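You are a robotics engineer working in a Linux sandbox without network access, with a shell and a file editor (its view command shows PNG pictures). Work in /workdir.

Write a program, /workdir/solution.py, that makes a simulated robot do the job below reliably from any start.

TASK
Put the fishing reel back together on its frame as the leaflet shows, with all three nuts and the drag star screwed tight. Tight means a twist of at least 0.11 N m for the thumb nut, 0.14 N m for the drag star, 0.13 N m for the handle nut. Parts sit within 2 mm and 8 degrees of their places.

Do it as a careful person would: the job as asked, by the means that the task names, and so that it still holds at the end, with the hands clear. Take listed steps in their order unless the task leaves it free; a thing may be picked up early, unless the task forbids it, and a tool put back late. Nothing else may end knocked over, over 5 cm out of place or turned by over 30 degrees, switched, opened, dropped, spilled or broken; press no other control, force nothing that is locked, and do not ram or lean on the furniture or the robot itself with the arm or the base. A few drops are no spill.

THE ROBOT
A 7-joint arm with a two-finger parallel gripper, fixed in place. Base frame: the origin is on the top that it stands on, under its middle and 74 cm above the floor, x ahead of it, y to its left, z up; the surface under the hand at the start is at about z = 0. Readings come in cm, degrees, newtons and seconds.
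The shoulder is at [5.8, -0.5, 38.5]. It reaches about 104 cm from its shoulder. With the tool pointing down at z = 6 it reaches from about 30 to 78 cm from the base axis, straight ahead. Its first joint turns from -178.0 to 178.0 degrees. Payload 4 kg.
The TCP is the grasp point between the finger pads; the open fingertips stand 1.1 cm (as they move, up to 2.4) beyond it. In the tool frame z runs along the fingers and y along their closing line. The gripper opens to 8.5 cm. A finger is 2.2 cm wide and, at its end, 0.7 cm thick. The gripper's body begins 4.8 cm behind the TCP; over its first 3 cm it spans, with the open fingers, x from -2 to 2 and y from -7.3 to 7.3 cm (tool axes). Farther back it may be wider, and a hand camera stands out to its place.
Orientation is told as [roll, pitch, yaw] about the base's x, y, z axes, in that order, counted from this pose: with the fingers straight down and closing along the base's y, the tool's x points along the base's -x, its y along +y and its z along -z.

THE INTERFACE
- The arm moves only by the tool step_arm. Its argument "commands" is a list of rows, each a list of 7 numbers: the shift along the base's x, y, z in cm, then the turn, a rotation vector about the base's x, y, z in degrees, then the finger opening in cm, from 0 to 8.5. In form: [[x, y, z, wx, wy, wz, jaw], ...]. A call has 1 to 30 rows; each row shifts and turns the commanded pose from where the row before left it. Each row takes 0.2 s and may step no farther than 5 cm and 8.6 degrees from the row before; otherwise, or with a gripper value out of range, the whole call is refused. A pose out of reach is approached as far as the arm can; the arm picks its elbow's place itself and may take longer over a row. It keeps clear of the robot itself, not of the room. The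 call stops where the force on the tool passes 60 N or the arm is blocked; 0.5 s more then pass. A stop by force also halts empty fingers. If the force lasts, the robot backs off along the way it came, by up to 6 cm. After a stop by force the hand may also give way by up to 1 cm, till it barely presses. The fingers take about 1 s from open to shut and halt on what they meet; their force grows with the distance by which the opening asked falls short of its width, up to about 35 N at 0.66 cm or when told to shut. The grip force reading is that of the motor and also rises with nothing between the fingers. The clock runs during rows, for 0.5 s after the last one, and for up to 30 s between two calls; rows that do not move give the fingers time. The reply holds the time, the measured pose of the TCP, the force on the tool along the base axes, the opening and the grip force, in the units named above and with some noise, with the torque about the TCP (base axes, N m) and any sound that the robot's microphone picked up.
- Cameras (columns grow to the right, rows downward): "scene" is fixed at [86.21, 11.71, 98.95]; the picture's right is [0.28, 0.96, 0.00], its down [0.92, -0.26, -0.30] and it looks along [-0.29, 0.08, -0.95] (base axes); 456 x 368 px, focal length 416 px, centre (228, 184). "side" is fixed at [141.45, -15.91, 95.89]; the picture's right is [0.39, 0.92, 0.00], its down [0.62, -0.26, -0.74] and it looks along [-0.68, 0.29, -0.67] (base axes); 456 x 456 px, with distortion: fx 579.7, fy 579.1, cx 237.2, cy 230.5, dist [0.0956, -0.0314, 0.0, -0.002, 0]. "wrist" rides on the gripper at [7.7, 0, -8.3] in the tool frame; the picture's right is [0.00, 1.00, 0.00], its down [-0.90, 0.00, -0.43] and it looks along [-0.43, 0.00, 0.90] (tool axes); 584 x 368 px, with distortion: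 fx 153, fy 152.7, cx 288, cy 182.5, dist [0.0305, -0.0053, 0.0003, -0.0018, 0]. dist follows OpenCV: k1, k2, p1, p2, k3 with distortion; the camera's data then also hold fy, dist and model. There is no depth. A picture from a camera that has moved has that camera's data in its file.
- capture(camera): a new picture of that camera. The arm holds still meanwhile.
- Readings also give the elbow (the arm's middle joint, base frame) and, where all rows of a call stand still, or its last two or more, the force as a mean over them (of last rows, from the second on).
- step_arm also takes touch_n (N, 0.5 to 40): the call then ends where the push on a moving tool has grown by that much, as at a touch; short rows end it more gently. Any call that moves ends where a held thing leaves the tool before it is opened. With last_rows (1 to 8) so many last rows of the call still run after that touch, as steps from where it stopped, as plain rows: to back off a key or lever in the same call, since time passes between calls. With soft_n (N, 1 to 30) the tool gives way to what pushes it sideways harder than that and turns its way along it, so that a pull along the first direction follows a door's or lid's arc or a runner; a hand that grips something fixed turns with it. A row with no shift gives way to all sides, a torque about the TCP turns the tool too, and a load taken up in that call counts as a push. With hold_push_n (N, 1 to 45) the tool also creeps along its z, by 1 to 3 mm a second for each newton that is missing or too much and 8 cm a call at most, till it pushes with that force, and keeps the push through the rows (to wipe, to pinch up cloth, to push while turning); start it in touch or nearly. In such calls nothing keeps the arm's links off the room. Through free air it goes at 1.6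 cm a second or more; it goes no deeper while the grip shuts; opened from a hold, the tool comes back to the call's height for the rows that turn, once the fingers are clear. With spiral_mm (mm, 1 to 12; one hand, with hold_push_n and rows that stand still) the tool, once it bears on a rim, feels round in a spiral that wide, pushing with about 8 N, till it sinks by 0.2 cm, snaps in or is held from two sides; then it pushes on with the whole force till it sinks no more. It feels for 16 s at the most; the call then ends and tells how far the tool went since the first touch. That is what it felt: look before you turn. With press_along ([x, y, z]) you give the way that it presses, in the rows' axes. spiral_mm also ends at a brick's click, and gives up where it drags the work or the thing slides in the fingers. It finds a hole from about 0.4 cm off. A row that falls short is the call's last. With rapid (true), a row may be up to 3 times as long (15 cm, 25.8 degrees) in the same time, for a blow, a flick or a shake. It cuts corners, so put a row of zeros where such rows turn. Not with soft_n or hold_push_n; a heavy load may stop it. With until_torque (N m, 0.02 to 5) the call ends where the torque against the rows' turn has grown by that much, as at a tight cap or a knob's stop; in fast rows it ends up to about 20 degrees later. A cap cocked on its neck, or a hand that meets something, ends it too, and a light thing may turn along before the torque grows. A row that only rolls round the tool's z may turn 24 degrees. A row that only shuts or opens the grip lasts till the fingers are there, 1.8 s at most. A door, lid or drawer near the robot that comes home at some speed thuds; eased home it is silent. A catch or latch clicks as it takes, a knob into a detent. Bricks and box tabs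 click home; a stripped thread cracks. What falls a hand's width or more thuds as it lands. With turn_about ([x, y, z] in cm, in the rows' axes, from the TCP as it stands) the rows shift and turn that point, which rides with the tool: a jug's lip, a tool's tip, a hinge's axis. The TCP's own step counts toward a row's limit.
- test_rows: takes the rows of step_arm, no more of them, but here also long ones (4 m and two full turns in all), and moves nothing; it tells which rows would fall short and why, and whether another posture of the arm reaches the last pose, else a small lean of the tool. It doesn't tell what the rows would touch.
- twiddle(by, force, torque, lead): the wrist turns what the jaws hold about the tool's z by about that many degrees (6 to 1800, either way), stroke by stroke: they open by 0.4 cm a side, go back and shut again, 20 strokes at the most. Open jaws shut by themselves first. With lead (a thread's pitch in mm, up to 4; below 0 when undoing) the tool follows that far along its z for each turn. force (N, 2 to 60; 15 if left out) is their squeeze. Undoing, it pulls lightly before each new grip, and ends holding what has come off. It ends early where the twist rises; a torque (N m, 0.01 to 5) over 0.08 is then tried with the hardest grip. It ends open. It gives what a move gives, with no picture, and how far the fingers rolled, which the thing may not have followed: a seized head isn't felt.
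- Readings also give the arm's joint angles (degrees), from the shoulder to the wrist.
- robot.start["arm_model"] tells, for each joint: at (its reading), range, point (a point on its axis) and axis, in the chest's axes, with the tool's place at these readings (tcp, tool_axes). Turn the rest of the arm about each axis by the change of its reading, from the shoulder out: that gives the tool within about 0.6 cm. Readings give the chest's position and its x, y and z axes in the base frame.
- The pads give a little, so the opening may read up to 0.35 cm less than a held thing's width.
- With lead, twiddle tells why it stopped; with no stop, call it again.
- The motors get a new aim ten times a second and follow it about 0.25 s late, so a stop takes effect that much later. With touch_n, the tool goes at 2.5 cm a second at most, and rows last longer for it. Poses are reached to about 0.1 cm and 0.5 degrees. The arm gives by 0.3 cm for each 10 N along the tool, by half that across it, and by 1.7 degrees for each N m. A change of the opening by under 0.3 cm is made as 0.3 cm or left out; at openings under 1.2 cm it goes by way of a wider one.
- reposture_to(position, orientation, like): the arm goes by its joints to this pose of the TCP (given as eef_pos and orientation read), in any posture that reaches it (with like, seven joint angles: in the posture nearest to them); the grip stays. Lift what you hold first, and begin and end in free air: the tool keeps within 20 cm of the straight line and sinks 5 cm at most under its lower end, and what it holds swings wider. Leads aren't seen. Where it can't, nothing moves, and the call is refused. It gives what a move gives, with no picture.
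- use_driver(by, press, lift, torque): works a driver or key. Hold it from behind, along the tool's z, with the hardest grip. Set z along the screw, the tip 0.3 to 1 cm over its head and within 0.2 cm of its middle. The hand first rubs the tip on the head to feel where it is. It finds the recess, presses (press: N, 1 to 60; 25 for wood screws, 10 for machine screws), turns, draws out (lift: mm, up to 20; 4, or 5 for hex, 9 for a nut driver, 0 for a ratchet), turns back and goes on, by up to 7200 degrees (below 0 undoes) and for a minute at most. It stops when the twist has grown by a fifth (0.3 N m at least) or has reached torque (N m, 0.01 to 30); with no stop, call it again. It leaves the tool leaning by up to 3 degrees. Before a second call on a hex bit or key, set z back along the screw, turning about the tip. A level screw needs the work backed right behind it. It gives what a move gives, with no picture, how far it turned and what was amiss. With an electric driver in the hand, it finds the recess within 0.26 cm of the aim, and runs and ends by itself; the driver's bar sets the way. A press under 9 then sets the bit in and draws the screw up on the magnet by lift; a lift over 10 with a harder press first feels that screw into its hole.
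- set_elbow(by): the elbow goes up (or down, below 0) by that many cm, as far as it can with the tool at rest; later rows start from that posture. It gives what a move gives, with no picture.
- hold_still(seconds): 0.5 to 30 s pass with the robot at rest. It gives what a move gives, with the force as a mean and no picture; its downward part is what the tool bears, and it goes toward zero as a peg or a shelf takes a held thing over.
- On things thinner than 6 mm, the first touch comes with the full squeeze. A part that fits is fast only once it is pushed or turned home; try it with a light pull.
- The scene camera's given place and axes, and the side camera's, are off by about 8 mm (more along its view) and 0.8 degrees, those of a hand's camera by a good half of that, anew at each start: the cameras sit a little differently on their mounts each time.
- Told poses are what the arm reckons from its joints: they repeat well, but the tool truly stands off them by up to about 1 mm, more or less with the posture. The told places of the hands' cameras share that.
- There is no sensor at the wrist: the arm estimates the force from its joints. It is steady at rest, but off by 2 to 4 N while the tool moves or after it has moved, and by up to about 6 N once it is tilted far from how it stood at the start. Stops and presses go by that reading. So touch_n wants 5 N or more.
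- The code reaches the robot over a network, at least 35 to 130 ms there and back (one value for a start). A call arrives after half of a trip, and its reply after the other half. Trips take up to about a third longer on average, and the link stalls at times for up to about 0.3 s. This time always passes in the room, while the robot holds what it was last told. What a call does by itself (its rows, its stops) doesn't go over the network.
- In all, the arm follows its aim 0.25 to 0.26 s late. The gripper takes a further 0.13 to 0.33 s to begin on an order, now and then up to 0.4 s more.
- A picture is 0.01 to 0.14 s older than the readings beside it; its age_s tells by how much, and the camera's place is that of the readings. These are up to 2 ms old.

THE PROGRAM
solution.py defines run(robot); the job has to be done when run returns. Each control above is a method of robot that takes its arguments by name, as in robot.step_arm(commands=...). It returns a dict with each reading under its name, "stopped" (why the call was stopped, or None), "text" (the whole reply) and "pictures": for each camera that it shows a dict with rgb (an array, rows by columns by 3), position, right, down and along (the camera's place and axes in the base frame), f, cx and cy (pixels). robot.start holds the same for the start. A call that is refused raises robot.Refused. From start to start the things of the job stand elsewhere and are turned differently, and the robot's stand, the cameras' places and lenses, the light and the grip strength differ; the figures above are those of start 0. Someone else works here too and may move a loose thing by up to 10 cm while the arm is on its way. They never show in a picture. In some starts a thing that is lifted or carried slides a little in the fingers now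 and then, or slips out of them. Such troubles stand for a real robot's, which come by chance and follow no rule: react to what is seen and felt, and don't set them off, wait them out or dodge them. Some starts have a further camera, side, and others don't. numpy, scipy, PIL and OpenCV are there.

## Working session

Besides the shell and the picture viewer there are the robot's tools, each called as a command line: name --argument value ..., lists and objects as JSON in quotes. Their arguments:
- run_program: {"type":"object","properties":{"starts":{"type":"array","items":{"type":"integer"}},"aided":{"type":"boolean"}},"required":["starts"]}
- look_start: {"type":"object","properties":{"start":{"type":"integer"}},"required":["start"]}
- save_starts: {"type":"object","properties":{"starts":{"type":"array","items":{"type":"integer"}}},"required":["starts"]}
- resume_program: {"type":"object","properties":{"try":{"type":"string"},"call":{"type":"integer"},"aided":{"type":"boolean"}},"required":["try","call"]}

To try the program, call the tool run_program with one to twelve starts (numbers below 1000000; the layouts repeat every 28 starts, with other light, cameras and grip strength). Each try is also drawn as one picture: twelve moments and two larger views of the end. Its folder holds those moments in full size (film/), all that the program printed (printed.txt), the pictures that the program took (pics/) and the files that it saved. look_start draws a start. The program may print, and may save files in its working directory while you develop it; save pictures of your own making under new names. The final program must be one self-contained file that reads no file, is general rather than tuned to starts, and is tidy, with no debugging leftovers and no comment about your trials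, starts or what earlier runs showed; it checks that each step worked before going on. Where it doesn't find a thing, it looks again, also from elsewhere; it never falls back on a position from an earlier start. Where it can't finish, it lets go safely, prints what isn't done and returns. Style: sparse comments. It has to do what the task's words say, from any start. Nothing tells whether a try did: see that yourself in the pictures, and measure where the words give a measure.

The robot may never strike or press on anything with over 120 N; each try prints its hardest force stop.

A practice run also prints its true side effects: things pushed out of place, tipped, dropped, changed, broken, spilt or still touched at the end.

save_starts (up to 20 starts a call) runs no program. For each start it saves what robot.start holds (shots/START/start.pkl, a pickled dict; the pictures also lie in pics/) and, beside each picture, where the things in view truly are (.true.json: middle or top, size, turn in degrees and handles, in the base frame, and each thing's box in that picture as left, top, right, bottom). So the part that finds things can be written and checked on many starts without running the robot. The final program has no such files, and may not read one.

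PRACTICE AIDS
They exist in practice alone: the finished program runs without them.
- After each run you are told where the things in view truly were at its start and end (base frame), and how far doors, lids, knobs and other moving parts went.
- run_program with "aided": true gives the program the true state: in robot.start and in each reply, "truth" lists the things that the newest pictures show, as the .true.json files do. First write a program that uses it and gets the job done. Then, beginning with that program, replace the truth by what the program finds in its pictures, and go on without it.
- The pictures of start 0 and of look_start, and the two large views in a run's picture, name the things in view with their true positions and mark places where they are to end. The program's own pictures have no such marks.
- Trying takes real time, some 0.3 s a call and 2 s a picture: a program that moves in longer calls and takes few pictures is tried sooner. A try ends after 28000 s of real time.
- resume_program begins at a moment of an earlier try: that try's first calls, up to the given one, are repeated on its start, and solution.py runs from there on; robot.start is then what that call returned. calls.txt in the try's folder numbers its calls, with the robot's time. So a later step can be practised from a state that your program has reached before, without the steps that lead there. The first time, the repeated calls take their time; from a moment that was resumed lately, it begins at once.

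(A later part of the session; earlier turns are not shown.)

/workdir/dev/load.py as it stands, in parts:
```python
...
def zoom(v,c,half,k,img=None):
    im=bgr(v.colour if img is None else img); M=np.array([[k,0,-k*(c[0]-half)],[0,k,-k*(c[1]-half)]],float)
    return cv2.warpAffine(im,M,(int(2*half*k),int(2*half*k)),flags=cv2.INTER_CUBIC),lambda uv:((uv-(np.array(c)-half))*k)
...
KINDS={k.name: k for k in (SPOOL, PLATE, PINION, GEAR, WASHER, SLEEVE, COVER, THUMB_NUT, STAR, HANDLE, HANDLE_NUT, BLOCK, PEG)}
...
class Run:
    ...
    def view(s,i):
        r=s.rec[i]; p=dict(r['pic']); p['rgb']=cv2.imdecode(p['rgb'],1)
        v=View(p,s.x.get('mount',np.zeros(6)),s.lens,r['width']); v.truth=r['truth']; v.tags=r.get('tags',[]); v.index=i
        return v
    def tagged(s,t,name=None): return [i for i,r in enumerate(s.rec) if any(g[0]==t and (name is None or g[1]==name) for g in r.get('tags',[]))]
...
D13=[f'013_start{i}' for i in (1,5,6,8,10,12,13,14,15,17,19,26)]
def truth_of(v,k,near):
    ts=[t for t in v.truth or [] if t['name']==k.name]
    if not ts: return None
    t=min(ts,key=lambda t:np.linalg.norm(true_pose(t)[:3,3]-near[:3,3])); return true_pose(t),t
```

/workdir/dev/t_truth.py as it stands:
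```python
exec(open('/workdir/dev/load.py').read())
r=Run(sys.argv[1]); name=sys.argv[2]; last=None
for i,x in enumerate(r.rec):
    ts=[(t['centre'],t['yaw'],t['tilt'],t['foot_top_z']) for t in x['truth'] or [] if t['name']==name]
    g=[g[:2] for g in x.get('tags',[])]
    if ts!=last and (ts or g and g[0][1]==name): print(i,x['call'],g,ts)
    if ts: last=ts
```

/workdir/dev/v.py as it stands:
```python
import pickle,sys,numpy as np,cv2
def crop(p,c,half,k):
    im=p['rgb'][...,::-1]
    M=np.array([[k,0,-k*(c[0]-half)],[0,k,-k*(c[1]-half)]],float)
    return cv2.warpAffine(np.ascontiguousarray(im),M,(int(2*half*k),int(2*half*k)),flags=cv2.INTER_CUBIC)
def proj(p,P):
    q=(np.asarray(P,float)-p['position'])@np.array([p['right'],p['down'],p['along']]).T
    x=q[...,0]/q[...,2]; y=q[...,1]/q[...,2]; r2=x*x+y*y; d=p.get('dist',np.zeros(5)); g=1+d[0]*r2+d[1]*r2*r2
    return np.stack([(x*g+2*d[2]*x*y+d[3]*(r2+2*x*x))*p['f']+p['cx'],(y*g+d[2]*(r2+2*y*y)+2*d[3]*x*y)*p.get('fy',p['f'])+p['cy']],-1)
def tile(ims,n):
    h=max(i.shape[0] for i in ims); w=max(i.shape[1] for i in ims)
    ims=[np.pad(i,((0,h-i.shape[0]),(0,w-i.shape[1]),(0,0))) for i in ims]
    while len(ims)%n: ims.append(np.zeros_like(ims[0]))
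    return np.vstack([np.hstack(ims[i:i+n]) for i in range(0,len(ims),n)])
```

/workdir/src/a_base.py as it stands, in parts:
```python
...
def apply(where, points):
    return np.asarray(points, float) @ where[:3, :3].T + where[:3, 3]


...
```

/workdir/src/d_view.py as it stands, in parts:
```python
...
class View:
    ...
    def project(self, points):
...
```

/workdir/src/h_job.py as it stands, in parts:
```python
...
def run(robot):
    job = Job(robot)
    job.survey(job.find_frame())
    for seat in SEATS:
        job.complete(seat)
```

```bash
cd /workdir; awk '/DONE thumb/{c++} c>=2' runs/013_start8/log.txt | grep -v "\. repo" | cut -c1-260 | head -70; python dev/t_truth.py 013_start8 "drag star" | cut -c1-200
```

```text
[844s #301 p71 r1473] DONE thumb nut
[847s #303 p72 r1478] confirm drag star [81.01 51.45  0.  ] moved 0.025 up 1.0 score 0.737
[847s #303 p72 r1478] grasp drag star direct False tilt 40.0 opening 5.28 of 15 r 90.961
[849s #304 p72 r1480]    . step 1  p [75.66, 47.8, 7.78] o [0.0, 29.8, -145.6] F [0.1, -0.3, -0.5] w 5.32 g 0.0 q [34, 76, -1, 40, 1, 34, 0] ['mean force: [0.06, -0.29, -0.48]']
[852s #306 p73 r1484] confirm drag star [81.03 51.48  0.  ] moved 0.035 up 1.0 score 0.723
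[853s #307 p73 r1484]    . step 1  p [78.09, 50.28, 5.6] o [-0.1, 39.8, -157.4] F [-1.0, 0.4, -1.7] w 5.32 g 0.1 q [38, 81, 0, 40, 26, 23, -36] 
[855s #308 p73 r1486]    . step 4 {'touch_n': 8.0} p [80.47, 51.29, 2.57] o [-0.1, 39.8, -157.5] F [-0.4, -0.1, -1.4] w 5.32 g 0.0 q [37, 90, -4, 22, 24, 30, -30] 
[858s #309 p73 r1489]    . step 1  p [80.65, 51.45, 3.37] o [-0.1, 40.6, -157.5] F [-0.5, 0.4, -0.4] w 0.0 g 35.4 q [37, 89, -3, 23, 25, 30, -31] ['mean force: [-1.03, 0.13, 2.52]', 'stopped in row 1: the held thing left the tool; the commanded pose is now the
[860s #310 p73 r1492]    . step 1  p [80.65, 51.46, 3.37] o [-0.1, 40.6, -157.5] F [-0.8, 0.5, -0.9] w 5.32 g 0.0 q [37, 90, -3, 23, 25, 30, -31] ['mean force: [-0.68, 0.47, -0.47]']
[860s #311 p73 r1493]    . step 1  p [80.61, 51.41, 4.29] o [0.0, 40.6, -157.5] F [-0.6, 0.2, -0.9] w 5.32 g 0.1 q [37, 88, -3, 25, 25, 30, -31] 
[860s #311 p73 r1493] TROUBLE the grip missed the drag star
[862s #312 p73 r1494]    . step 1  p [80.68, 51.51, 7.49] o [0.0, 40.6, -157.4] F [-0.6, 0.3, -0.9] w 5.32 g 0.1 q [37, 85, -4, 27, 24, 31, -31] 
[866s #314 p74 r1499] confirm drag star [81.84 50.05  0.  ] moved 1.638 up 1.0 score 0.74
[866s #314 p74 r1499] grasp drag star direct False tilt 40.0 opening 5.28 of 15 r 90.867
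[867s #315 p74 r1500]    . step 1  p [75.65, 47.8, 7.71] o [0.1, 30.2, -145.8] F [-0.8, -0.2, -1.5] w 5.32 g 0.0 q [34, 76, -1, 41, 1, 33, -1] ['mean force: [-0.75, -0.25, -1.51]']
[870s #317 p75 r1505] confirm drag star [81.85 50.06  0.  ] moved 0.01 up 1.0 score 0.727
[871s #318 p75 r1506]    . step 1  p [78.82, 48.98, 5.62] o [-0.2, 40.0, -161.5] F [-0.5, 0.0, -1.0] w 5.32 g 0.1 q [39, 81, 2, 39, 28, 24, -42] 
[872s #319 p75 r1507]    . step 1  p [78.89, 49.08, 5.59] o [-0.2, 40.0, -161.0] F [-0.6, 0.1, -0.5] w 5.32 g 0.0 q [38, 81, 1, 39, 28, 24, -42] 
[873s #320 p75 r1508]    . step 1  p [78.82, 49.03, 5.68] o [0.3, 40.3, -160.6] F [-0.7, 0.3, -0.7] w 5.32 g 0.1 q [39, 81, 2, 40, 28, 24, -42] 
[874s #321 p75 r1508]    . step 1  p [78.86, 49.05, 5.6] o [0.1, 39.6, -161.3] F [-0.2, 0.0, -1.0] w 5.32 g 0.1 q [38, 81, 1, 38, 28, 26, -42] 
[876s #322 p75 r1510]    . step 5 {'touch_n': 8.0} p [81.33, 49.91, 2.6] o [0.1, 39.6, -161.2] F [-0.9, 0.5, 0.0] w 5.32 g 0.0 q [37, 91, -3, 19, 26, 34, -34] 
[878s #323 p75 r1513]    . step 1  p [81.51, 50.16, 3.36] o [-0.1, 40.1, -161.4] F [-1.9, -0.1, 5.2] w 0.0 g 35.3 q [37, 91, -3, 20, 26, 33, -35] ['mean force: [-1.67, 0.2, 3.0]']
[880s #324 p75 r1516]    . step 1  p [81.51, 50.15, 3.33] o [-0.2, 40.1, -161.4] F [-0.2, 0.2, -1.0] w 5.28 g 0.0 q [37, 91, -3, 20, 26, 33, -35] ['mean force: [-0.4, 0.12, -0.63]']
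[881s #325 p75 r1516]    . step 1  p [81.37, 49.92, 3.6] o [0.2, 39.8, -161.2] F [-1.3, 1.6, -2.2] w 5.28 g 0.0 q [37, 90, -3, 21, 26, 33, -35] 
[881s #325 p75 r1516] TROUBLE the grip missed the drag star
[883s #326 p75 r1518]    . step 1  p [81.39, 50.0, 6.79] o [0.1, 39.8, -161.2] F [-1.1, 1.1, -1.0] w 5.28 g 0.1 q [37, 86, -3, 24, 26, 34, -34] 
[886s #328 p76 r1523] confirm drag star [82.53 48.69  0.  ] moved 1.533 up 1.0 score 0.732
[886s #328 p76 r1523] grasp drag star direct False tilt 40.0 opening 5.28 of 15 r 90.7
[888s #329 p76 r1525]    . step 1  p [76.39, 46.47, 7.67] o [0.2, 30.0, -146.7] F [-0.8, 0.8, -1.5] w 5.28 g 0.0 q [33, 76, -1, 41, 2, 33, -1] ['mean force: [-0.77, 0.82, -1.49]']
[891s #331 p77 r1529] confirm drag star [82.53 48.71  0.  ] moved 0.023 up 1.0 score 0.709
[892s #332 p77 r1530]    . step 1  p [79.45, 47.93, 5.6] o [0.3, 39.9, -165.0] F [-0.2, -0.1, -0.9] w 5.28 g 0.1 q [38, 82, 1, 37, 33, 28, -48] 
[895s #333 p77 r1532]    . step 4 {'touch_n': 8.0} p [82.04, 48.59, 2.74] o [0.3, 40.0, -165.0] F [-0.7, -0.8, -0.7] w 5.28 g 0.0 q [37, 92, -4, 18, 30, 35, -40] 
[897s #334 p77 r1535]    . step 1  p [82.18, 48.79, 3.36] o [0.1, 40.4, -165.1] F [-1.1, 0.0, -1.4] w 0.0 g 35.4 q [37, 91, -3, 19, 30, 35, -40] ['mean force: [-1.47, -0.55, 1.6]', 'stopped in row 1: the held thing left the tool; the commanded pose is now the 
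[900s #335 p77 r1537]    . step 1  p [82.19, 48.76, 3.26] o [0.1, 40.5, -165.1] F [-1.5, 0.0, -1.4] w 5.32 g 0.0 q [37, 91, -3, 19, 30, 35, -40] ['mean force: [-1.48, -0.21, -1.42]']
[901s #336 p77 r1538]    . step 1  p [82.15, 48.74, 4.26] o [0.1, 40.5, -165.1] F [0.1, 1.1, -0.7] w 5.32 g 0.1 q [37, 90, -3, 20, 30, 35, -41] 
[901s #336 p77 r1538] TROUBLE the grip missed the drag star
[902s #337 p77 r1540]    . step 1  p [82.25, 48.8, 7.4] o [0.1, 40.5, -165.1] F [-1.4, 1.3, -1.1] w 5.32 g 0.2 q [37, 86, -3, 23, 30, 36, -40] 
[906s #339 p78 r1544] confirm drag star [82.77 49.25  0.  ] moved 0.591 up 1.0 score 0.705
[906s #339 p78 r1544] grasp drag star direct False tilt 50.0 opening 5.28 of 12 r 91.208
[908s #340 p78 r1545]    . step 1  p [80.38, 47.39, 7.79] o [-0.3, 30.0, -147.6] F [0.5, 0.7, -1.1] w 5.32 g 0.0 q [32, 86, -1, 16, 1, 48, 0] ['mean force: [0.43, 0.68, -1.07]']
[914s #342 p79 r1552] confirm drag star [82.73 49.25  0.  ] moved 0.039 up 1.0 score 0.71
[915s #343 p79 r1552]    . step 1  p [78.7, 48.42, 5.0] o [-0.1, 50.0, -168.9] F [-2.2, 0.5, 0.1] w 5.32 g 0.0 q [42, 82, 0, 47, 77, 23, -97] 
[916s #344 p79 r1553]    . step 1  p [78.76, 48.49, 5.0] o [-0.1, 50.0, -169.4] F [-1.9, 2.0, -0.3] w 5.32 g 0.1 q [42, 82, 0, 47, 76, 24, -96] 
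[916s #345 p79 r1554]    . step 1  p [78.75, 48.51, 4.99] o [-0.1, 50.0, -169.4] F [-1.9, 2.0, -0.4] w 5.32 g 0.1 q [42, 82, 0, 47, 76, 24, -96] 
[917s #346 p79 r1555]    . step 1  p [78.76, 48.5, 5.0] o [-0.2, 50.0, -168.9] F [-1.8, 1.2, -0.7] w 5.32 g 0.1 q [42, 82, 0, 47, 77, 23, -96] 
[920s #347 p79 r1557]    . step 5 {'touch_n': 8.0} p [81.74, 49.08, 2.47] o [-0.1, 50.0, -168.9] F [-1.5, 0.5, 0.0] w 5.32 g 0.0 q [38, 90, -7, 32, 71, 27, -82] 
[922s #348 p79 r1559]    . step 1  p [81.83, 49.27, 3.21] o [0.0, 50.5, -168.8] F [-1.7, 1.1, 1.5] w 0.0 g 34.8 q [39, 89, -6, 33, 71, 27, -82] ['mean force: [-1.14, 0.83, 0.42]', 'stopped in row 1: the held thing left the tool; the commanded pose is now the m
[923s #349 p79 r1563]    . step 1  p [81.85, 49.23, 2.98] o [0.2, 50.5, -168.7] F [-1.7, 1.1, -0.8] w 5.32 g 0.1 q [39, 89, -6, 32, 71, 27, -82] ['mean force: [-1.44, 1.19, 1.18]']
[924s #350 p79 r1564]    . step 1  p [81.82, 49.19, 4.04] o [0.2, 50.6, -168.7] F [-1.0, 0.9, -0.2] w 5.32 g 0.1 q [39, 88, -6, 34, 71, 27, -83] 
[924s #350 p79 r1564] TROUBLE the grip missed the drag star
[926s #351 p79 r1566]    . step 1  p [81.75, 49.22, 7.06] o [0.1, 50.4, -168.8] F [-1.5, 0.2, -1.8] w 5.32 g 0.1 q [39, 84, -6, 37, 70, 27, -81] 
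[931s #353 p80 r1571] confirm drag star [82.17 51.02  0.  ] moved 1.853 up 1.0 score 0.436
[931s #353 p80 r1571] grasp drag star direct False tilt 50.0 opening 5.28 of 12 r 91.681
[932s #354 p80 r1572]    . step 1  p [77.22, 45.74, 7.75] o [-0.1, 29.9, -147.5] F [-0.5, -0.8, -1.3] w 5.32 g 0.1 q [32, 77, -1, 39, 1, 34, 0] ['mean force: [-0.49, -0.84, -1.26]']
[938s #356 p81 r1579] confirm drag star [82.43 52.02  0.  ] moved 1.031 up 1.0 score 0.727
[938s #356 p81 r1579] TROUBLE the drag star has moved
[945s #358 p82 r1586] confirm drag star [82.44 52.01  0.  ] moved 0.014 up 1.0 score 0.765
[945s #358 p82 r1586] grasp drag star direct False tilt 50.0 opening 5.28 of 10 r 92.454
[946s #359 p82 r1587]    . step 1  p [77.01, 48.38, 7.77] o [0.4, 30.0, -145.8] F [-0.1, 0.4, -1.6] w 5.32 g 0.0 q [34, 79, -1, 33, 2, 38, -1] ['mean force: [-0.16, 0.42, -1.66]']
[952s #361 p83 r1593] confirm drag star [82.44 52.    0.  ] moved 0.014 up 1.0 score 0.721
[953s #362 p83 r1594]    . step 1  p [80.1, 48.68, 5.0] o [0.2, 49.9, -124.3] F [0.0, 0.7, -2.2] w 5.32 g 0.0 q [25, 84, -2, 42, -68, 23, 89] 
[954s #363 p83 r1596]    . step 1  p [80.25, 48.57, 5.01] o [0.2, 50.0, -124.8] F [0.1, 1.1, -1.5] w 5.32 g 0.0 q [25, 83, -2, 42, -68, 22, 89] 
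[955s #364 p83 r1597]    . step 1  p [80.08, 48.69, 4.98] o [-0.6, 50.0, -125.4] F [-0.8, 0.9, -1.5] w 5.32 g 0.1 q [25, 84, -2, 42, -68, 23, 88] 
[957s #365 p83 r1598]    . step 1  p [80.09, 48.69, 4.99] o [0.2, 50.0, -124.3] F [-1.0, 0.9, -1.3] w 5.32 g 0.0 q [25, 84, -2, 42, -68, 23, 89] 
[959s #366 p83 r1600]    . step 5 {'touch_n': 8.0} p [81.73, 51.18, 2.42] o [0.2, 49.9, -124.3] F [-0.6, 1.0, -2.0] w 5.32 g 0.2 q [28, 92, 6, 26, -63, 28, 73] 
[961s #367 p83 r1603]    . step 1  p [82.03, 51.15, 3.21] o [0.5, 50.4, -124.2] F [-1.0, 0.6, -1.6] w 0.0 g 33.7 q [28, 91, 6, 26, -63, 28, 74] ['mean force: [-1.34, 0.06, 1.31]', 'stopped in row 1: the held thing left the tool; the commanded pose is now the m
[963s #368 p83 r1605]    . step 1  p [82.03, 51.16, 3.11] o [0.6, 50.4, -124.1] F [-0.1, 0.7, -1.6] w 5.28 g 0.1 q [28, 91, 6, 26, -63, 28, 74] ['mean force: [-0.53, 0.75, -1.45]']
[964s #369 p83 r1606]    . step 1  p [81.96, 51.09, 3.99] o [0.5, 50.3, -124.2] F [-1.1, 1.2, -2.9] w 5.28 g 0.0 q [28, 90, 6, 28, -63, 28, 74] 
[964s #369 p83 r1606] TROUBLE the grip missed the drag star
[966s #370 p83 r1608]    . step 1  p [82.05, 51.15, 7.34] o [0.6, 50.4, -124.2] F [-1.4, 0.4, -3.1] w 5.28 g 0.1 q [28, 86, 6, 31, -62, 28, 73] 
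0 3 [] [([81.1, 51.5, 0.5], -37.0, 0, [0.0, 0.9])]
73 314 [('look', 'drag star')] [([81.9, 50.0, 0.5], -41.0, 0, [0.0, 0.9])]
75 328 [('look', 'drag star')] [([82.6, 48.7, 0.5], -45.0, 0, [0.0, 0.9])]
77 339 [('look', 'drag star')] [([82.8, 49.2, 0.5], -49.0, 0, [0.0, 0.9])]
79 353 [('look', 'drag star')] [([82.5, 52.0, 0.5], -66.0, 0, [0.0, 0.9])]
83 372 [('look', 'drag star')] [([80.9, 53.2, 0.5], -63.0, 0, [0.0, 0.9])]
85 382 [('grip', 'drag star')] [([80.8, 53.3, 0.5], -65.0, 0, [0.0, 0.9])]
```

```bash
cd /workdir; for s in 12 19; do echo "== $s"; awk '/DONE drag star/{c++} c>=1' runs/013_start$s/log.txt | cut -c1-330 | head -17; done; for s in 5 6 13; do echo "== $s"; awk '/DONE drag star/{c++} c>=1' runs/013_start$s/log.txt | grep -A4 -B2 "feel grip paddle" | cut -c1-250 ; done
```

```text
== 12
[950s #339 p78 r1788] DONE drag star
[951s #340 p78 r1789]    . step 1  p [45.05, 26.19, 22.59] o [0.4, 1.0, 123.5] F [0.3, 0.0, -1.4] w 6.15 g 0.0 q [49, 34, 23, 97, -15, 52, -77] 
[956s #341 p78 r1794]    . repo 0  p [73.19, 36.06, 8.75] o [0.0, 15.1, -151.9] F [1.1, -0.2, -1.6] w 6.15 g 0.1 q [28, 71, -1, 44, 1, 50, -1] 
[956s #342 p79 r1795] confirm paddle handle [77.94 38.59  0.  ] moved 0.092 up 1.0 score 0.77
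[956s #342 p79 r1796] grasp paddle handle direct True tilt 24.0 opening 2.88 of 13 r 81.639
[958s #343 p79 r1797]    . step 1  p [73.19, 36.08, 8.78] o [0.1, 15.1, -151.9] F [1.3, -0.2, -1.5] w 2.85 g 0.1 q [28, 71, -1, 44, 1, 50, -1] ['mean force: [1.21, -0.16, -1.51]']
[961s #344 p79 r1800]    . repo 0  p [76.64, 36.86, 6.78] o [0.0, 24.0, -127.6] F [0.1, -1.1, -1.3] w 2.85 g 0.1 q [23, 75, -1, 43, -15, 42, 39] 
[961s #345 p80 r1802] confirm paddle handle [77.97 38.61  0.  ] moved 0.033 up 1.0 score 0.749
[962s #346 p80 r1803]    . step 1  p [76.76, 37.1, 6.45] o [0.0, 24.1, -127.6] F [0.2, -1.1, -1.5] w 2.85 g 0.0 q [23, 75, -1, 42, -15, 42, 39] 
[963s #347 p80 r1803]    . step 1  p [76.86, 37.15, 6.42] o [0.1, 24.1, -128.1] F [0.1, -0.7, -2.1] w 2.85 g 0.0 q [23, 75, -1, 42, -15, 42, 38] 
[964s #348 p80 r1804]    . step 1  p [76.79, 37.02, 6.36] o [0.0, 24.1, -128.1] F [0.3, -0.9, -0.1] w 2.85 g 0.0 q [23, 75, -1, 42, -15, 42, 39] 
[965s #349 p80 r1805]    . step 1  p [76.77, 37.1, 6.37] o [-0.4, 23.8, -127.8] F [0.2, -0.6, -0.5] w 2.85 g 0.1 q [23, 76, -1, 41, -15, 44, 39] 
[967s #350 p80 r1807]    . step 5 {'touch_n': 8.0} p [77.71, 38.44, 2.71] o [-0.4, 23.7, -127.8] F [0.9, -1.1, -0.4] w 2.85 g 0.1 q [24, 82, -1, 32, -15, 46, 38] 
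[968s #351 p80 r1808]    . step 1  p [77.74, 38.43, 2.77] o [-0.4, 23.8, -127.8] F [0.8, -1.5, -0.2] w 1.75 g 29.8 q [24, 82, -1, 32, -15, 46, 38] ['mean force: [0.82, -1.35, -0.36]']
[968s #352 p81 r1810] feel grip paddle handle [-0.03 -0.12 -0.01] 0.102 score 0.637 foot [77.97 38.61  0.  ]
[970s #353 p81 r1811]    . step 3  p [77.75, 38.41, 3.9] o [-0.4, 23.7, -127.8] F [1.3, 0.0, -1.4] w 1.75 g 30.5 q [24, 81, -1, 33, -15, 46, 37] 
[972s #354 p81 r1814]    . step 2  p [77.7, 38.42, 9.93] o [0.0, 23.5, -127.6] F [1.4, -1.8, -2.3] w 1.75 g 29.4 q [24, 75, 0, 35, -14, 50, 36] 
== 19
[1042s #352 p83 r2045] DONE drag star
[1048s #353 p83 r2050]    . repo 0  p [46.67, 16.95, 10.47] o [0.0, 0.0, -157.3] F [-0.6, -0.5, 1.0] w 6.1 g 0.0 q [22, 44, 0, 108, 1, 29, 0] 
[1048s #354 p84 r2051] confirm paddle handle [53.74 19.9   0.  ] moved 0.033 up 1.0 score 0.688
[1048s #354 p84 r2052] grasp paddle handle direct True tilt 0.0 opening 2.88 of 12 r 51.732
[1050s #355 p84 r2054]    . step 1  p [46.67, 16.95, 10.46] o [0.0, 0.0, -157.3] F [-0.7, -0.5, 1.0] w 2.85 g 0.1 q [22, 44, 0, 108, 1, 29, 0] ['mean force: [-0.66, -0.45, 1.03]']
[1054s #356 p84 r2058]    . repo 0  p [53.75, 19.87, 7.02] o [0.0, -0.2, 140.8] F [-0.6, -3.5, -0.3] w 2.85 g 0.1 q [22, 53, 0, 92, 0, 35, -62] 
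[1054s #357 p85 r2060] confirm paddle handle [53.72 19.92  0.  ] moved 0.031 up 1.0 score 0.692
[1055s #358 p85 r2061]    . step 1  p [53.75, 19.95, 6.51] o [0.0, -0.2, 140.8] F [0.0, -2.9, -0.3] w 2.85 g 0.1 q [22, 54, 0, 92, 0, 35, -62] 
[1056s #359 p85 r2061]    . step 1  p [53.7, 19.93, 6.51] o [-0.1, -0.2, 140.8] F [-0.2, -3.0, -0.3] w 2.85 g 0.1 q [22, 54, 0, 92, 0, 34, -62] 
[1058s #360 p85 r2063]    . step 4 {'touch_n': 8.0} p [53.71, 19.87, 2.51] o [0.2, 0.2, 140.8] F [-0.9, -1.2, 1.4] w 2.85 g 0.0 q [23, 58, 0, 91, 0, 30, -62] 
[1060s #361 p85 r2065]    . step 1  p [53.71, 19.88, 2.53] o [0.2, 0.2, 140.8] F [-0.9, -1.2, 1.6] w 1.78 g 34.5 q [23, 58, 0, 91, 0, 30, -62] ['mean force: [-0.91, -1.13, 1.63]']
[1060s #362 p86 r2066] feel grip paddle handle [-0.1   0.04 -0.  ] -0.193 score 0.637 foot [53.72 19.92  0.  ]
[1061s #363 p86 r2068]    . step 3  p [53.74, 19.9, 3.73] o [0.2, 0.2, 140.8] F [-0.5, -0.8, 0.3] w 1.78 g 34.7 q [23, 57, 0, 92, 0, 32, -62] 
[1062s #364 p86 r2071]    . step 1  p [53.6, 19.89, 6.71] o [0.2, 0.3, 140.8] F [-0.6, -1.6, 0.8] w 1.78 g 34.9 q [23, 53, 0, 92, 0, 35, -62] 
[1064s #365 p86 r2075]    . repo 0  p [41.31, 30.91, 27.23] o [0.0, 0.6, 177.4] F [0.2, -1.3, -0.1] w 0.0 g 24.9 q [41, 29, 0, 94, 1, 57, -44] ['heard: thud', 'stopped: the held thing left the tool; the commanded pose is now the measured one']
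[1064s #365 p86 r2075] DROPPED paddle handle
[1064s #365 p86 r2075] SEEK paddle handle [41.31 30.91 27.23]
== 5
[1021s #369 p85 r1987]    . step 4 {'touch_n': 8.0} p [80.19, 43.01, 2.69] o [0.0, 29.9, -135.3] F [-3.4, -2.7, 0.1] w 2.88 g 0.0 q [27, 86, -1, 28, -12, 39, 26] 
[1022s #370 p85 r1989]    . step 1  p [80.14, 43.04, 2.68] o [0.0, 29.9, -135.8] F [-2.8, -3.3, 0.4] w 1.76 g 22.7 q [27, 85, -1, 28, -12, 39, 25] ['mean force: [-2.74, -3.06, 0.28]']
[1022s #371 p86 r1990] feel grip paddle handle [-0.03  0.04 -0.02] 0.098 score 0.646 foot [80.39 43.31  0.  ]
[1023s #372 p86 r1992]    . step 2  p [80.16, 43.03, 3.92] o [0.0, 29.9, -135.8] F [-2.3, -2.4, -2.3] w 1.76 g 22.8 q [27, 84, -1, 29, -12, 39, 25] 
[1025s #373 p86 r1994]    . step 2  p [80.1, 43.07, 9.89] o [0.0, 29.9, -135.8] F [-0.6, -1.9, -0.8] w 1.76 g 22.9 q [27, 78, -1, 31, -12, 42, 24] 
[1032s #374 p86 r2005]    . repo 0  p [44.71, 26.16, 25.58] o [-0.1, 29.8, 179.8] F [-0.4, -1.4, 0.7] w 1.76 g 23.1 q [50, 22, 2, 120, 54, 26, -95] 
[1033s #375 p86 r2006]    . step 2  p [44.67, 26.13, 19.53] o [0.0, 29.8, 179.8] F [-2.1, -1.4, 0.6] w 1.76 g 23.0 q [59, 31, 14, 124, 70, 15, -115] 
== 6
[1042s #340 p80 r2269]    . step 4 {'touch_n': 8.0} p [71.28, 5.93, 2.55] o [-0.2, 0.2, 136.9] F [-1.2, 1.2, 2.1] w 2.85 g 0.1 q [6, 71, 1, 54, -1, 54, -48] 
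[1043s #341 p80 r2271]    . step 1  p [71.29, 5.93, 2.56] o [-0.3, 0.2, 136.9] F [-1.1, 1.4, 2.2] w 1.75 g 22.0 q [6, 71, 1, 54, -1, 54, -48] ['mean force: [-0.81, 1.37, 1.56]']
[1043s #342 p81 r2272] feel grip paddle handle [-0.06 -0.03 -0.  ] -0.358 score 0.613 foot [71.32  5.91  0.  ]
[1045s #343 p81 r2273]    . step 3  p [71.31, 5.91, 3.75] o [-0.2, 0.2, 136.9] F [-0.9, 0.2, -0.4] w 1.75 g 21.9 q [6, 70, 1, 55, -1, 55, -47] 
[1046s #344 p81 r2275]    . step 1  p [71.29, 5.88, 6.72] o [-0.2, 0.2, 136.9] F [-0.2, 1.0, -1.4] w 1.75 g 21.9 q [6, 68, 1, 55, -1, 57, -47] 
[1048s #345 p81 r2278]    . repo 0  p [59.33, -4.47, 22.49] o [-0.4, 0.3, 135.5] F [-0.2, 0.5, -1.6] w 1.75 g 21.5 q [-4, 40, 1, 83, -1, 56, -39] 
[1049s #346 p81 r2280]    . step 1  p [59.35, -4.43, 19.46] o [-0.4, 0.3, 135.5] F [-1.2, -0.3, 0.2] w 1.75 g 21.7 q [-4, 42, 1, 85, -1, 52, -39] 
== 13
[964s #360 p80 r1982]    . step 4 {'touch_n': 8.0} p [61.47, 9.13, 2.48] o [-0.2, 0.4, -112.3] F [-1.8, -1.0, -1.9] w 2.85 g 0.0 q [8, 62, -1, 81, 1, 38, 58] 
[965s #361 p80 r1984]    . step 1  p [61.45, 9.13, 2.48] o [-0.2, 0.4, -112.3] F [-1.3, -0.9, -1.8] w 1.77 g 37.0 q [8, 62, -1, 81, 1, 38, 58] ['mean force: [-1.69, -1.0, -1.68]']
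[965s #362 p81 r1985] feel grip paddle handle [0.04 0.04 0.  ] -0.222 score 0.673 foot [61.43  9.14  0.  ]
[967s #363 p81 r1987]    . step 3  p [61.42, 9.12, 3.78] o [-0.2, 0.4, -112.3] F [-1.5, -1.3, -2.5] w 1.77 g 36.7 q [8, 60, -2, 81, 1, 38, 58] 
[968s #364 p81 r1989]    . step 1  p [61.39, 9.18, 6.68] o [-0.2, 0.4, -112.4] F [-1.2, 0.6, -2.0] w 1.77 g 36.3 q [8, 57, -2, 81, 2, 41, 58] 
[973s #365 p81 r1997]    . repo 0  p [40.07, 31.19, 25.43] o [-0.1, 0.5, -0.5] F [-3.5, -0.6, -0.7] w 1.77 g 36.7 q [42, 30, 0, 96, 0, 54, 138] 
[974s #366 p81 r1999]    . step 2  p [40.07, 31.19, 19.31] o [-0.1, 0.5, -0.5] F [-1.1, 0.7, -0.8] w 1.77 g 36.9 q [42, 36, 0, 100, 0, 45, 137] 
```

```bash
cd /workdir; rm -f pics/m.png; cat > dev/t_show.py <<'EOF'
exec(open('/workdir/dev/load.py').read())
# t_show.py kind tags run... : raw crops round the tagged thing
name=sys.argv[1]; ims=[]
for d in sys.argv[3:]:
    r=Run(d)
    for t in sys.argv[2].split(','):
        for i in r.tagged(t,name)[:1]:
            v=r.view(i); g=v.tags[0]; k=KINDS[g[1]]; px=v.project(apply(g[2],k.ends)); c=(px.min(0)+px.max(0))/2; half=max(24,np.ptp(px,axis=0).max()*.62)
            ims.append(zoom(v,c,half,150/half)[0][:299,:299])
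cv2.imwrite('pics/m.png',tile(ims,4))
EOF
python dev/t_show.py "paddle handle" pre,grip,hover,after 013_start5 013_start10 013_start12 013_start19
```

```text
(no output)
```

View /workdir/pics/m.png

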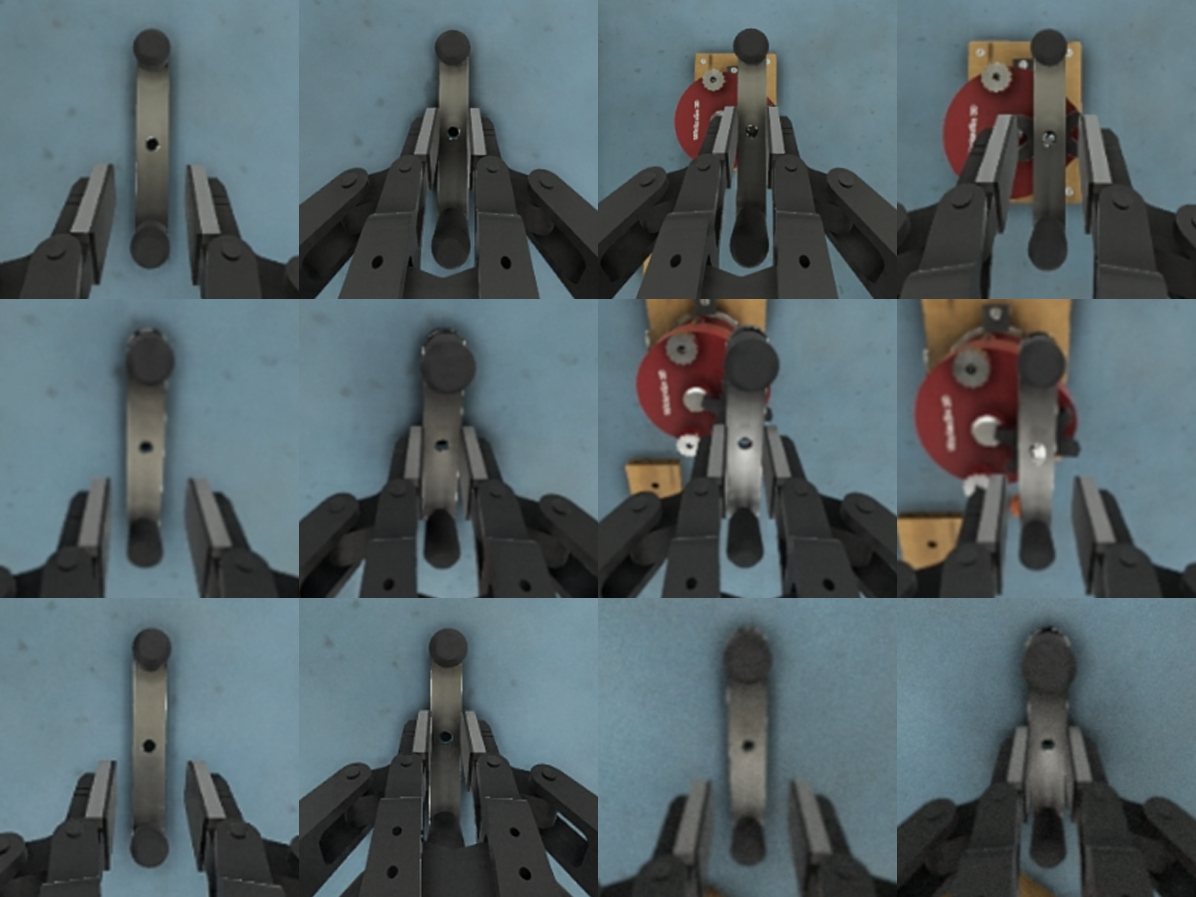

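```bash
cd /workdir; cat > dev/t_slide.py <<'EOF'
exec(open('/workdir/dev/load.py').read())
for d in sys.argv[1:] or D13:
    r=Run(d); out=[]; last=None
    for i,x in enumerate(r.rec):
        for g in x.get('tags',[]):
            if g[0] in('grip','hover'):
                v=r.view(i); k=KINDS[g[1]]; t=truth_of(v,k,g[2])
                if t is None: continue
                c=(np.array(t[1]['centre'])-v.tool[:3,3]); 
                if g[0]=='grip': last=(c@v.tool[:3,:3],k,t[1]); continue
                if last and last[1] is k:
                    e=c-v.tool[:3,:3]@last[0]; h=e@v.tool[:3,:3]
                    if np.abs(e).max()>.13 or t[1]['tilt']>1: out.append(f"{k.name.split()[-1]} tool{np.round(h,2)} dz{e[2]:.2f} tilt{t[1]['tilt']}")
    print(d,out)
EOF
python dev/t_slide.py; grep -A3 "DONE drag star" -n runs/013_start12/log.txt | head -1; awk '/DONE drag star/{c++} c>=1' runs/013_start12/log.txt | cut -c1-330 | sed -n 18,20p; for s in 12 19; do python dev/t_truth.py 013_start$s "paddle handle" | cut -c1-150 | head -6; done; grep -c . runs/013_start19/calls.txt; grep -h "heard" runs/013_start*/log.txt | grep -o "heard: [a-z ,]*" | sort | uniq -c
```

```text
013_start1 ['nut tool[0.02 0.15 0.02] dz-0.02 tilt0']
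013_start5 ['plate tool[-0.14  0.05  0.09] dz-0.09 tilt0', 'pinion tool[-0.12  0.06  0.02] dz-0.02 tilt0']
013_start6 ['cover tool[0.08 0.11 0.04] dz-0.04 tilt0', 'nut tool[-0.07  0.16  0.05] dz-0.05 tilt0']
013_start8 []
013_start10 ['pinion tool[ 0.12 -0.07 -0.06] dz0.06 tilt0', 'star tool[ 0.14 -0.05  0.  ] dz-0.00 tilt0']
013_start12 ['gear tool[-0.17  0.01  0.02] dz-0.02 tilt0']
013_start13 ['plate tool[-0.1   0.14 -0.01] dz0.01 tilt0']
013_start14 ['plate tool[-0.15  0.07  0.06] dz-0.06 tilt0', 'nut tool[-0.12 -0.07  0.09] dz-0.05 tilt0']
013_start15 ['plate tool[0.14 0.07 0.08] dz-0.08 tilt0', 'pinion tool[ 0.02 -0.15  0.03] dz-0.03 tilt0']
013_start17 ['plate tool[ 0.03 -0.2   0.02] dz-0.01 tilt0', 'washer tool[ 0.03 -0.14  0.05] dz-0.03 tilt0', 'cover tool[0.16 0.05 0.09] dz-0.09 tilt0', 'nut tool[0.16 0.11 0.12] dz-0.12 tilt0', 'star tool[-0.01  0.18  0.01] dz-0.01 tilt1']
013_start19 ['plate tool[ 0.15 -0.11  0.3 ] dz-0.30 tilt1']
013_start26 ['pinion tool[-0.04  0.13  0.  ] dz-0.00 tilt0']
367:[950s #339 p78 r1788] DONE drag star
[977s #355 p81 r1821]    . repo 0  p [57.6, 32.11, 18.88] o [-0.1, 23.8, -45.6] F [-0.7, -0.3, -0.8] w 0.0 g 24.1 q [19, 59, -5, 55, -18, 76, 119] ['heard: thud', 'stopped: the held thing left the tool; the commanded pose is now the measured one']
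[977s #355 p81 r1821] DROPPED paddle handle
[977s #355 p81 r1821] SEEK paddle handle [57.6  32.11 18.88]
0 3 [] [([78.0, 38.5, 1.6], -128.0, 0, [0.0, 3.1])]
80 352 [('grip', 'paddle handle')] [([77.9, 38.6, 1.6], -128.0, 0, [0.0, 3.1])]
81 357 [] [([63.4, 35.0, 0.9], -74.0, 89, [0.0, 1.9])]
0 3 [] [([53.8, 19.9, 1.6], 141.0, 0, [0.0, 3.1])]
86 367 [] [([39.4, 49.9, 0.9], -180.0, 89, [0.0, 1.9])]
1112
      2 heard: thud
```

```bash
cd /workdir; for s in 10 13 14; do echo "== $s"; awk '/feel hover paddle/{c++} c>=1' runs/013_start$s/log.txt | sed 's/ q \[[^]]*\]//' | cut -c1-250 | awk '/DONE paddle/{exit} {print}'; python dev/t_truth.py 013_start$s "paddle handle" | cut -c1-150 | tail -7; done
```

```text
== 10
[1008s #371 p87 r2279] feel hover paddle handle [-0.04  0.07  0.  ] 0.152 score 0.402 foot [52.26 -2.64 16.91]
[1009s #372 p87 r2281]    . step 1  p [52.34, -2.6, 19.47] o [0.6, 0.2, -134.7] F [-2.1, -1.4, 0.0] w 1.75 g 23.6 
[1010s #373 p87 r2282]    . step 1  p [52.34, -2.65, 19.44] o [0.5, 0.2, -135.2] F [-1.9, -1.3, -0.5] w 1.75 g 23.3 
[1011s #374 p87 r2283]    . step 1  p [52.26, -2.59, 19.54] o [0.6, 0.2, -135.2] F [-0.2, 0.3, -1.8] w 1.75 g 23.6 
[1011s #375 p87 r2284]    . step 1  p [52.26, -2.63, 19.4] o [0.3, 0.7, -134.7] F [0.3, 0.9, -0.9] w 1.75 g 23.7 
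[1013s #376 p87 r2289]    . step 9 {'touch_n': 8.0} p [52.28, -2.61, 18.21] o [0.3, 0.7, -134.7] F [0.9, -0.9, 0.7] w 1.75 g 24.6 ["stopped in row 6: the force on the tool changed by as much as was asked; the commanded pose now lies on the row's line
[1013s #376 p87 r2289] foot paddle handle 1.74
[1018s #377 p87 r2315]    . step 3 {'hold_push_n': 10, 'spiral_mm': 4, 'press_along': [0, 0, -1]} p [51.89, -2.62, 16.46] o [0.7, 0.4, -134.7] F [0.7, -1.5, 0.0] w 1.75 g 23.4 ['mean force: [-0.43, -0.15, 5.57]', 'the tool went since the first touch:
[1018s #377 p87 r2315] SPIRAL paddle handle -0.01
[1019s #378 p87 r2322]    . step 1 {'touch_n': 8.0} p [51.89, -2.63, 16.45] o [0.6, 0.4, -134.7] F [0.5, -1.4, 0.0] w 1.75 g 24.2 ["stopped in row 1: the force on the tool changed by as much as was asked; the commanded pose now lies on the row's line
[1019s #378 p87 r2322] foot paddle handle -0.02
[1019s #379 p88 r2324] feel in paddle handle [-0.09  0.08  0.  ] -0.438 score 0.362 foot [51.8  -2.66 13.88]
[1020s #380 p88 r2330]    . step 1  p [51.89, -2.62, 16.45] o [0.6, 0.4, -134.7] F [0.3, -1.0, -0.5] w 2.6 g 0.1 ['mean force: [0.37, -1.06, -0.35]']
[1021s #381 p88 r2331]    . step 1  p [51.93, -2.62, 17.42] o [0.7, 0.4, -134.7] F [1.1, -0.3, -0.9] w 2.6 g 0.1 
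[1022s #382 p88 r2332]    . step 1  p [51.88, -2.62, 20.47] o [0.7, 0.5, -134.7] F [-0.4, 0.4, -0.6] w 2.6 g 0.0 
0 3 [] [([67.6, 20.9, 1.6], 84.0, 0, [0.0, 3.1])]
86 371 [('hover', 'paddle handle')] [([52.5, -2.7, 18.5], 45.0, 0, [17.0, 20.1])]
87 379 [('in', 'paddle handle')] [([52.0, -2.7, 15.5], 45.0, 0, [13.9, 17.1])]
88 383 [('after', 'paddle handle')] [([52.0, -2.7, 15.5], 45.0, 0, [13.9, 17.0])]
95 428 [('tight', 'handle nut')] [([52.0, -2.7, 15.5], 17.0, 0, [13.9, 17.0])]
== 13
[974s #367 p82 r2000] feel hover paddle handle [-0.12  0.04 -0.  ] -0.367 score 0.285 foot [40.03 31.21 16.83]
[975s #368 p82 r2002]    . step 1  p [39.96, 31.19, 19.32] o [-0.1, 0.4, 0.0] F [-1.2, 1.4, -0.6] w 1.77 g 37.0 
[977s #369 p82 r2012]    . step 9 {'touch_n': 8.0} p [39.92, 31.21, 16.4] o [-0.1, 0.4, 0.0] F [-2.2, -2.2, 5.4] w 1.77 g 36.7 
[977s #369 p82 r2012] foot paddle handle 0.02
[977s #370 p83 r2014] feel in paddle handle [-0.06 -0.04 -0.  ] 0.089 score 0.304 foot [40.   31.27 13.92]
[979s #371 p83 r2022]    . step 1  p [39.9, 31.2, 16.4] o [-0.1, 0.5, 0.0] F [-0.6, -1.2, -1.3] w 2.55 g 0.0 ['mean force: [-0.78, -1.06, -1.08]']
[980s #372 p83 r2023]    . step 1  p [39.98, 31.14, 17.06] o [-0.1, 0.4, 0.0] F [-1.5, -1.7, -0.9] w 2.55 g 0.0 
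[980s #373 p83 r2024]    . step 1  p [39.99, 31.14, 20.1] o [-0.1, 0.4, -0.1] F [-1.9, -0.9, -0.5] w 2.55 g 0.1 
0 3 [] [([61.4, 9.2, 1.6], 68.0, 0, [0.0, 3.1])]
80 362 [('grip', 'paddle handle')] [([61.5, 9.1, 1.6], 68.0, 0, [0.0, 3.1])]
81 367 [('hover', 'paddle handle')] [([40.1, 31.2, 18.4], 180.0, 0, [16.8, 19.9])]
82 370 [('in', 'paddle handle')] [([40.0, 31.2, 15.5], -180.0, 0, [13.9, 17.0])]
83 374 [('after', 'paddle handle')] [([39.9, 31.2, 15.5], -180.0, 0, [13.9, 17.0])]
== 14
[1032s #373 p82 r2086] feel hover paddle handle [-0.    0.05 -0.  ] -0.124 score 0.229 foot [49.97 31.19 16.91]
[1033s #374 p82 r2088]    . step 1  p [49.78, 31.24, 19.68] o [-0.1, 16.1, -179.5] F [2.9, -1.6, 0.0] w 1.76 g 29.1 
[1036s #375 p82 r2095]    . step 9 {'touch_n': 8.0} p [49.8, 31.26, 16.71] o [-0.1, 16.1, -179.6] F [1.2, -0.9, 2.1] w 1.76 g 29.1 ["stopped in row 9: the force on the tool changed by as much as was asked; the commanded pose now lies on the row's lin
[1036s #375 p82 r2095] foot paddle handle 0.04
[1036s #376 p83 r2097] feel in paddle handle [ 0.05 -0.04  0.01] 0.126 score 0.234 foot [49.95 31.17 13.94]
[1038s #377 p83 r2104]    . step 1  p [49.8, 31.27, 16.7] o [-0.1, 16.1, -179.6] F [1.2, -0.8, 1.8] w 2.56 g 0.1 ['mean force: [1.44, -0.82, 1.79]']
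[1038s #378 p83 r2105]    . step 1  p [49.77, 31.23, 17.75] o [-0.1, 16.1, -179.6] F [2.8, -0.9, 0.3] w 2.56 g 0.1 
[1039s #379 p83 r2106]    . step 1  p [49.76, 31.26, 20.74] o [-0.2, 16.1, -179.6] F [2.3, -1.9, 0.6] w 2.56 g 0.1 
0 3 [] [([71.5, 43.8, 1.6], 23.0, 0, [0.0, 3.1])]
80 368 [('grip', 'paddle handle')] [([71.5, 43.9, 1.6], 23.0, 0, [0.0, 3.1])]
81 373 [('hover', 'paddle handle')] [([50.0, 31.2, 18.4], 0.0, 0, [16.9, 20.0])]
82 376 [('in', 'paddle handle')] [([50.1, 31.3, 15.5], 0.0, 0, [13.9, 17.0])]
```

```bash
cd /workdir; for s in 10 13 15; do echo "== $s"; awk '/DONE paddle/{c++} c>=1' runs/013_start$s/log.txt | sed 's/ q \[[^]]*\]//' | grep -A1 "twid " | grep -v "^--"| cut -c1-420; done; grep -h "too hard" runs/013_start*/log.txt | grep twiddled | cut -c1-200; grep -l "too hard" runs/013_start*/log.txt; cat runs/013_start10/printed.txt | tail -5; python dev/t_truth.py 013_start10 "bridge plate" | cut -c1-150 | tail -7; grep calibrated runs/013_start10/log.txt;  python dev/t_truth.py 013_start10 "drag star" | cut -c1-150 | tail -7;python dev/t_truth.py 013_start10 "handle nut" | cut -c1-150 | tail -7
```

```text
== 10
[1118s #424 p95 r2661]    . twid 0 {'by': 720, 'torque': 0.2, 'lead': 1} p [52.03, -2.62, 17.43] o [0.1, 0.0, 30.1] F [0.6, 0.2, -0.5] w 3.2 g 0.1 ['mean force: [1.01, 0.04, -0.88]', 'fingers rolled: 720.0', 'strokes: 5']
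[1118s #424 p95 r2661] twiddled handle nut -0.3 0.179 None [-0.1, -0.02, -0.05]
[1175s #425 p95 r2889]    . twid 0 {'by': 720, 'torque': 0.2, 'lead': 1} p [52.07, -2.56, 17.17] o [0.8, -0.6, 30.3] F [0.9, 0.9, 0.8] w 3.2 g 0.0 ['mean force: [0.92, 0.78, 0.86]', 'fingers rolled: 720.0', 'strokes: 5']
[1175s #425 p95 r2889] twiddled handle nut -0.56 0.157 None [-0.25, 0.04, 0.04]
[1244s #426 p95 r3194]    . twid 0 {'by': 720, 'torque': 0.2, 'lead': 1} p [52.1, -2.56, 16.97] o [0.0, -1.3, 86.7] F [0.3, -0.2, -1.7] w 3.25 g 0.0 ['mean force: [0.56, 0.0, -1.55]', 'fingers rolled: 689.0', 'strokes: 6', 'stopped: the twist at the wrist rose to the torque asked for']
[1244s #426 p95 r3194] twiddled handle nut -0.76 0.132 the twist at the wrist rose to the torque asked for [0.0, 0.07, -0.05]
== 13
[1111s #417 p90 r2432]    . twid 0 {'by': 720, 'torque': 0.2, 'lead': 1} p [39.98, 31.31, 17.61] o [-0.1, -0.4, 14.7] F [-0.4, 0.6, -1.2] w 3.12 g 0.1 ['mean force: [-0.27, 0.41, -1.28]', 'fingers rolled: 720.0', 'strokes: 5']
[1111s #417 p90 r2432] twiddled handle nut -0.12 0.112 None [-0.27, -0.11, 0.33]
[1169s #418 p90 r2691]    . twid 0 {'by': 720, 'torque': 0.2, 'lead': 1} p [39.94, 31.32, 17.54] o [-0.3, 0.1, 14.3] F [-2.1, -1.0, -1.5] w 3.12 g 0.1 ['mean force: [-1.93, -1.04, -1.41]', 'fingers rolled: 720.0', 'strokes: 5']
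[1169s #418 p90 r2691] twiddled handle nut -0.19 0.146 None [0.11, -0.36, 0.18]
[1236s #419 p90 r2981]    . twid 0 {'by': 720, 'torque': 0.2, 'lead': 1} p [39.9, 31.29, 17.43] o [0.2, 0.4, 74.3] F [-0.7, -0.2, -0.3] w 3.09 g 0.0 ['mean force: [-0.98, -0.11, -0.23]', 'fingers rolled: 682.0', 'strokes: 6', 'stopped: the twist at the wrist rose to the torque asked for']
[1236s #419 p90 r2981] twiddled handle nut -0.3 0.16 the twist at the wrist rose to the torque asked for [-0.06, -0.18, 0.28]
== 15
[1146s #418 p90 r2338]    . twid 0 {'by': 720, 'torque': 0.2, 'lead': 1} p [50.01, 21.32, 17.51] o [-0.3, 0.1, 0.2] F [0.6, 0.5, -1.3] w 3.15 g 0.1 ['mean force: [0.57, 0.12, -1.25]', 'fingers rolled: 720.0', 'strokes: 5']
[1146s #418 p90 r2338] twiddled handle nut -0.22 0.06 None [-0.09, -0.14, -0.11]
[1206s #419 p90 r2586]    . twid 0 {'by': 720, 'torque': 0.2, 'lead': 1} p [49.95, 21.25, 17.31] o [0.1, -0.3, -0.2] F [1.6, -0.1, 0.0] w 3.15 g 0.0 ['mean force: [1.64, -0.2, 0.01]', 'fingers rolled: 720.0', 'strokes: 5']
[1206s #419 p90 r2586] twiddled handle nut -0.42 0.093 None [-0.15, 0.2, -0.02]
[1272s #420 p90 r2869]    . twid 0 {'by': 720, 'torque': 0.2, 'lead': 1} p [49.92, 21.25, 17.22] o [-0.2, -0.4, 33.5] F [0.7, 0.0, -0.7] w 3.11 g 0.0 ['mean force: [0.65, 0.16, -0.65]', 'fingers rolled: 681.0', 'strokes: 6', 'stopped: the twist at the wrist rose to the torque asked for']
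[1272s #420 p90 r2869] twiddled handle nut -0.51 0.123 the twist at the wrist rose to the torque asked for [0.14, 0.17, -0.01]
[836s #315 p75 r1812] twiddled thumb nut -0.711 0.08 it turns too hard, or the strokes slip, at about 0.14 N m [-0.08, -0.16, 0.01]
[1241s #406 p90 r3061] twiddled handle nut -0.69 0.182 it turns too hard, or the strokes slip, at about 0.18 N m [0.16, -0.07, -0.24]
runs/013_start10/log.txt
runs/013_start17/log.txt
all done
0 3 [] [([16.8, -22.3, 3.7], -128.0, 0, [0.0, 7.3])]
24 75 [('hover', 'bridge plate')] [([50.5, -1.1, 17.8], 45.0, 0, [14.2, 21.5])]
25 81 [('in', 'bridge plate')] [([50.5, -1.0, 12.1], 45.0, 0, [8.4, 15.7])]
37 135 [('in', 'main gear')] [([50.6, -1.0, 12.1], 45.0, 0, [8.4, 15.7])]
43 162 [('in', 'drag washer')] [([50.4, -1.0, 12.1], 44.0, 0, [8.4, 15.7])]
49 191 [('in', 'drag sleeve')] [([50.5, -1.0, 12.1], 45.0, 0, [8.4, 15.7])]
[47s #19 p9 r106] calibrated [-0.65 -0.23  0.1  -0.11  0.1  -0.18] [50.22 -0.66] 45.174 0.094 48 leaflet [34.31 24.75] 54.174 23.133
0 3 [] [([77.6, 0.4, 0.5], -61.0, 0, [0.0, 0.9])]
78 326 [('grip', 'drag star')] [([77.6, 0.3, 0.5], -61.0, 0, [0.0, 0.9])]
79 331 [('hover', 'drag star')] [([52.2, -2.7, 17.4], -60.0, 0, [16.9, 17.9])]
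80 336 [('in', 'drag star')] [([52.1, -2.7, 13.9], -61.0, 0, [13.4, 14.3])]
82 353 [('tight', 'drag star')] [([52.1, -2.7, 13.5], -58.0, 0, [13.0, 13.9])]
0 3 [] [([41.5, -12.0, 0.9], 91.0, 0, [0.0, 1.8])]
91 397 [('grip', 'handle nut')] [([41.5, -12.1, 0.9], 92.0, 0, [0.0, 1.8])]
92 402 [('hover', 'handle nut')] [([52.2, -2.7, 17.8], 152.0, 0, [16.9, 18.7])]
93 410 [('in', 'handle nut')] [([52.1, -2.7, 15.9], 152.0, 0, [15.0, 16.8])]
95 428 [('tight', 'handle nut')] [([52.1, -2.7, 15.3], 158.0, 0, [14.4, 16.2])]
```

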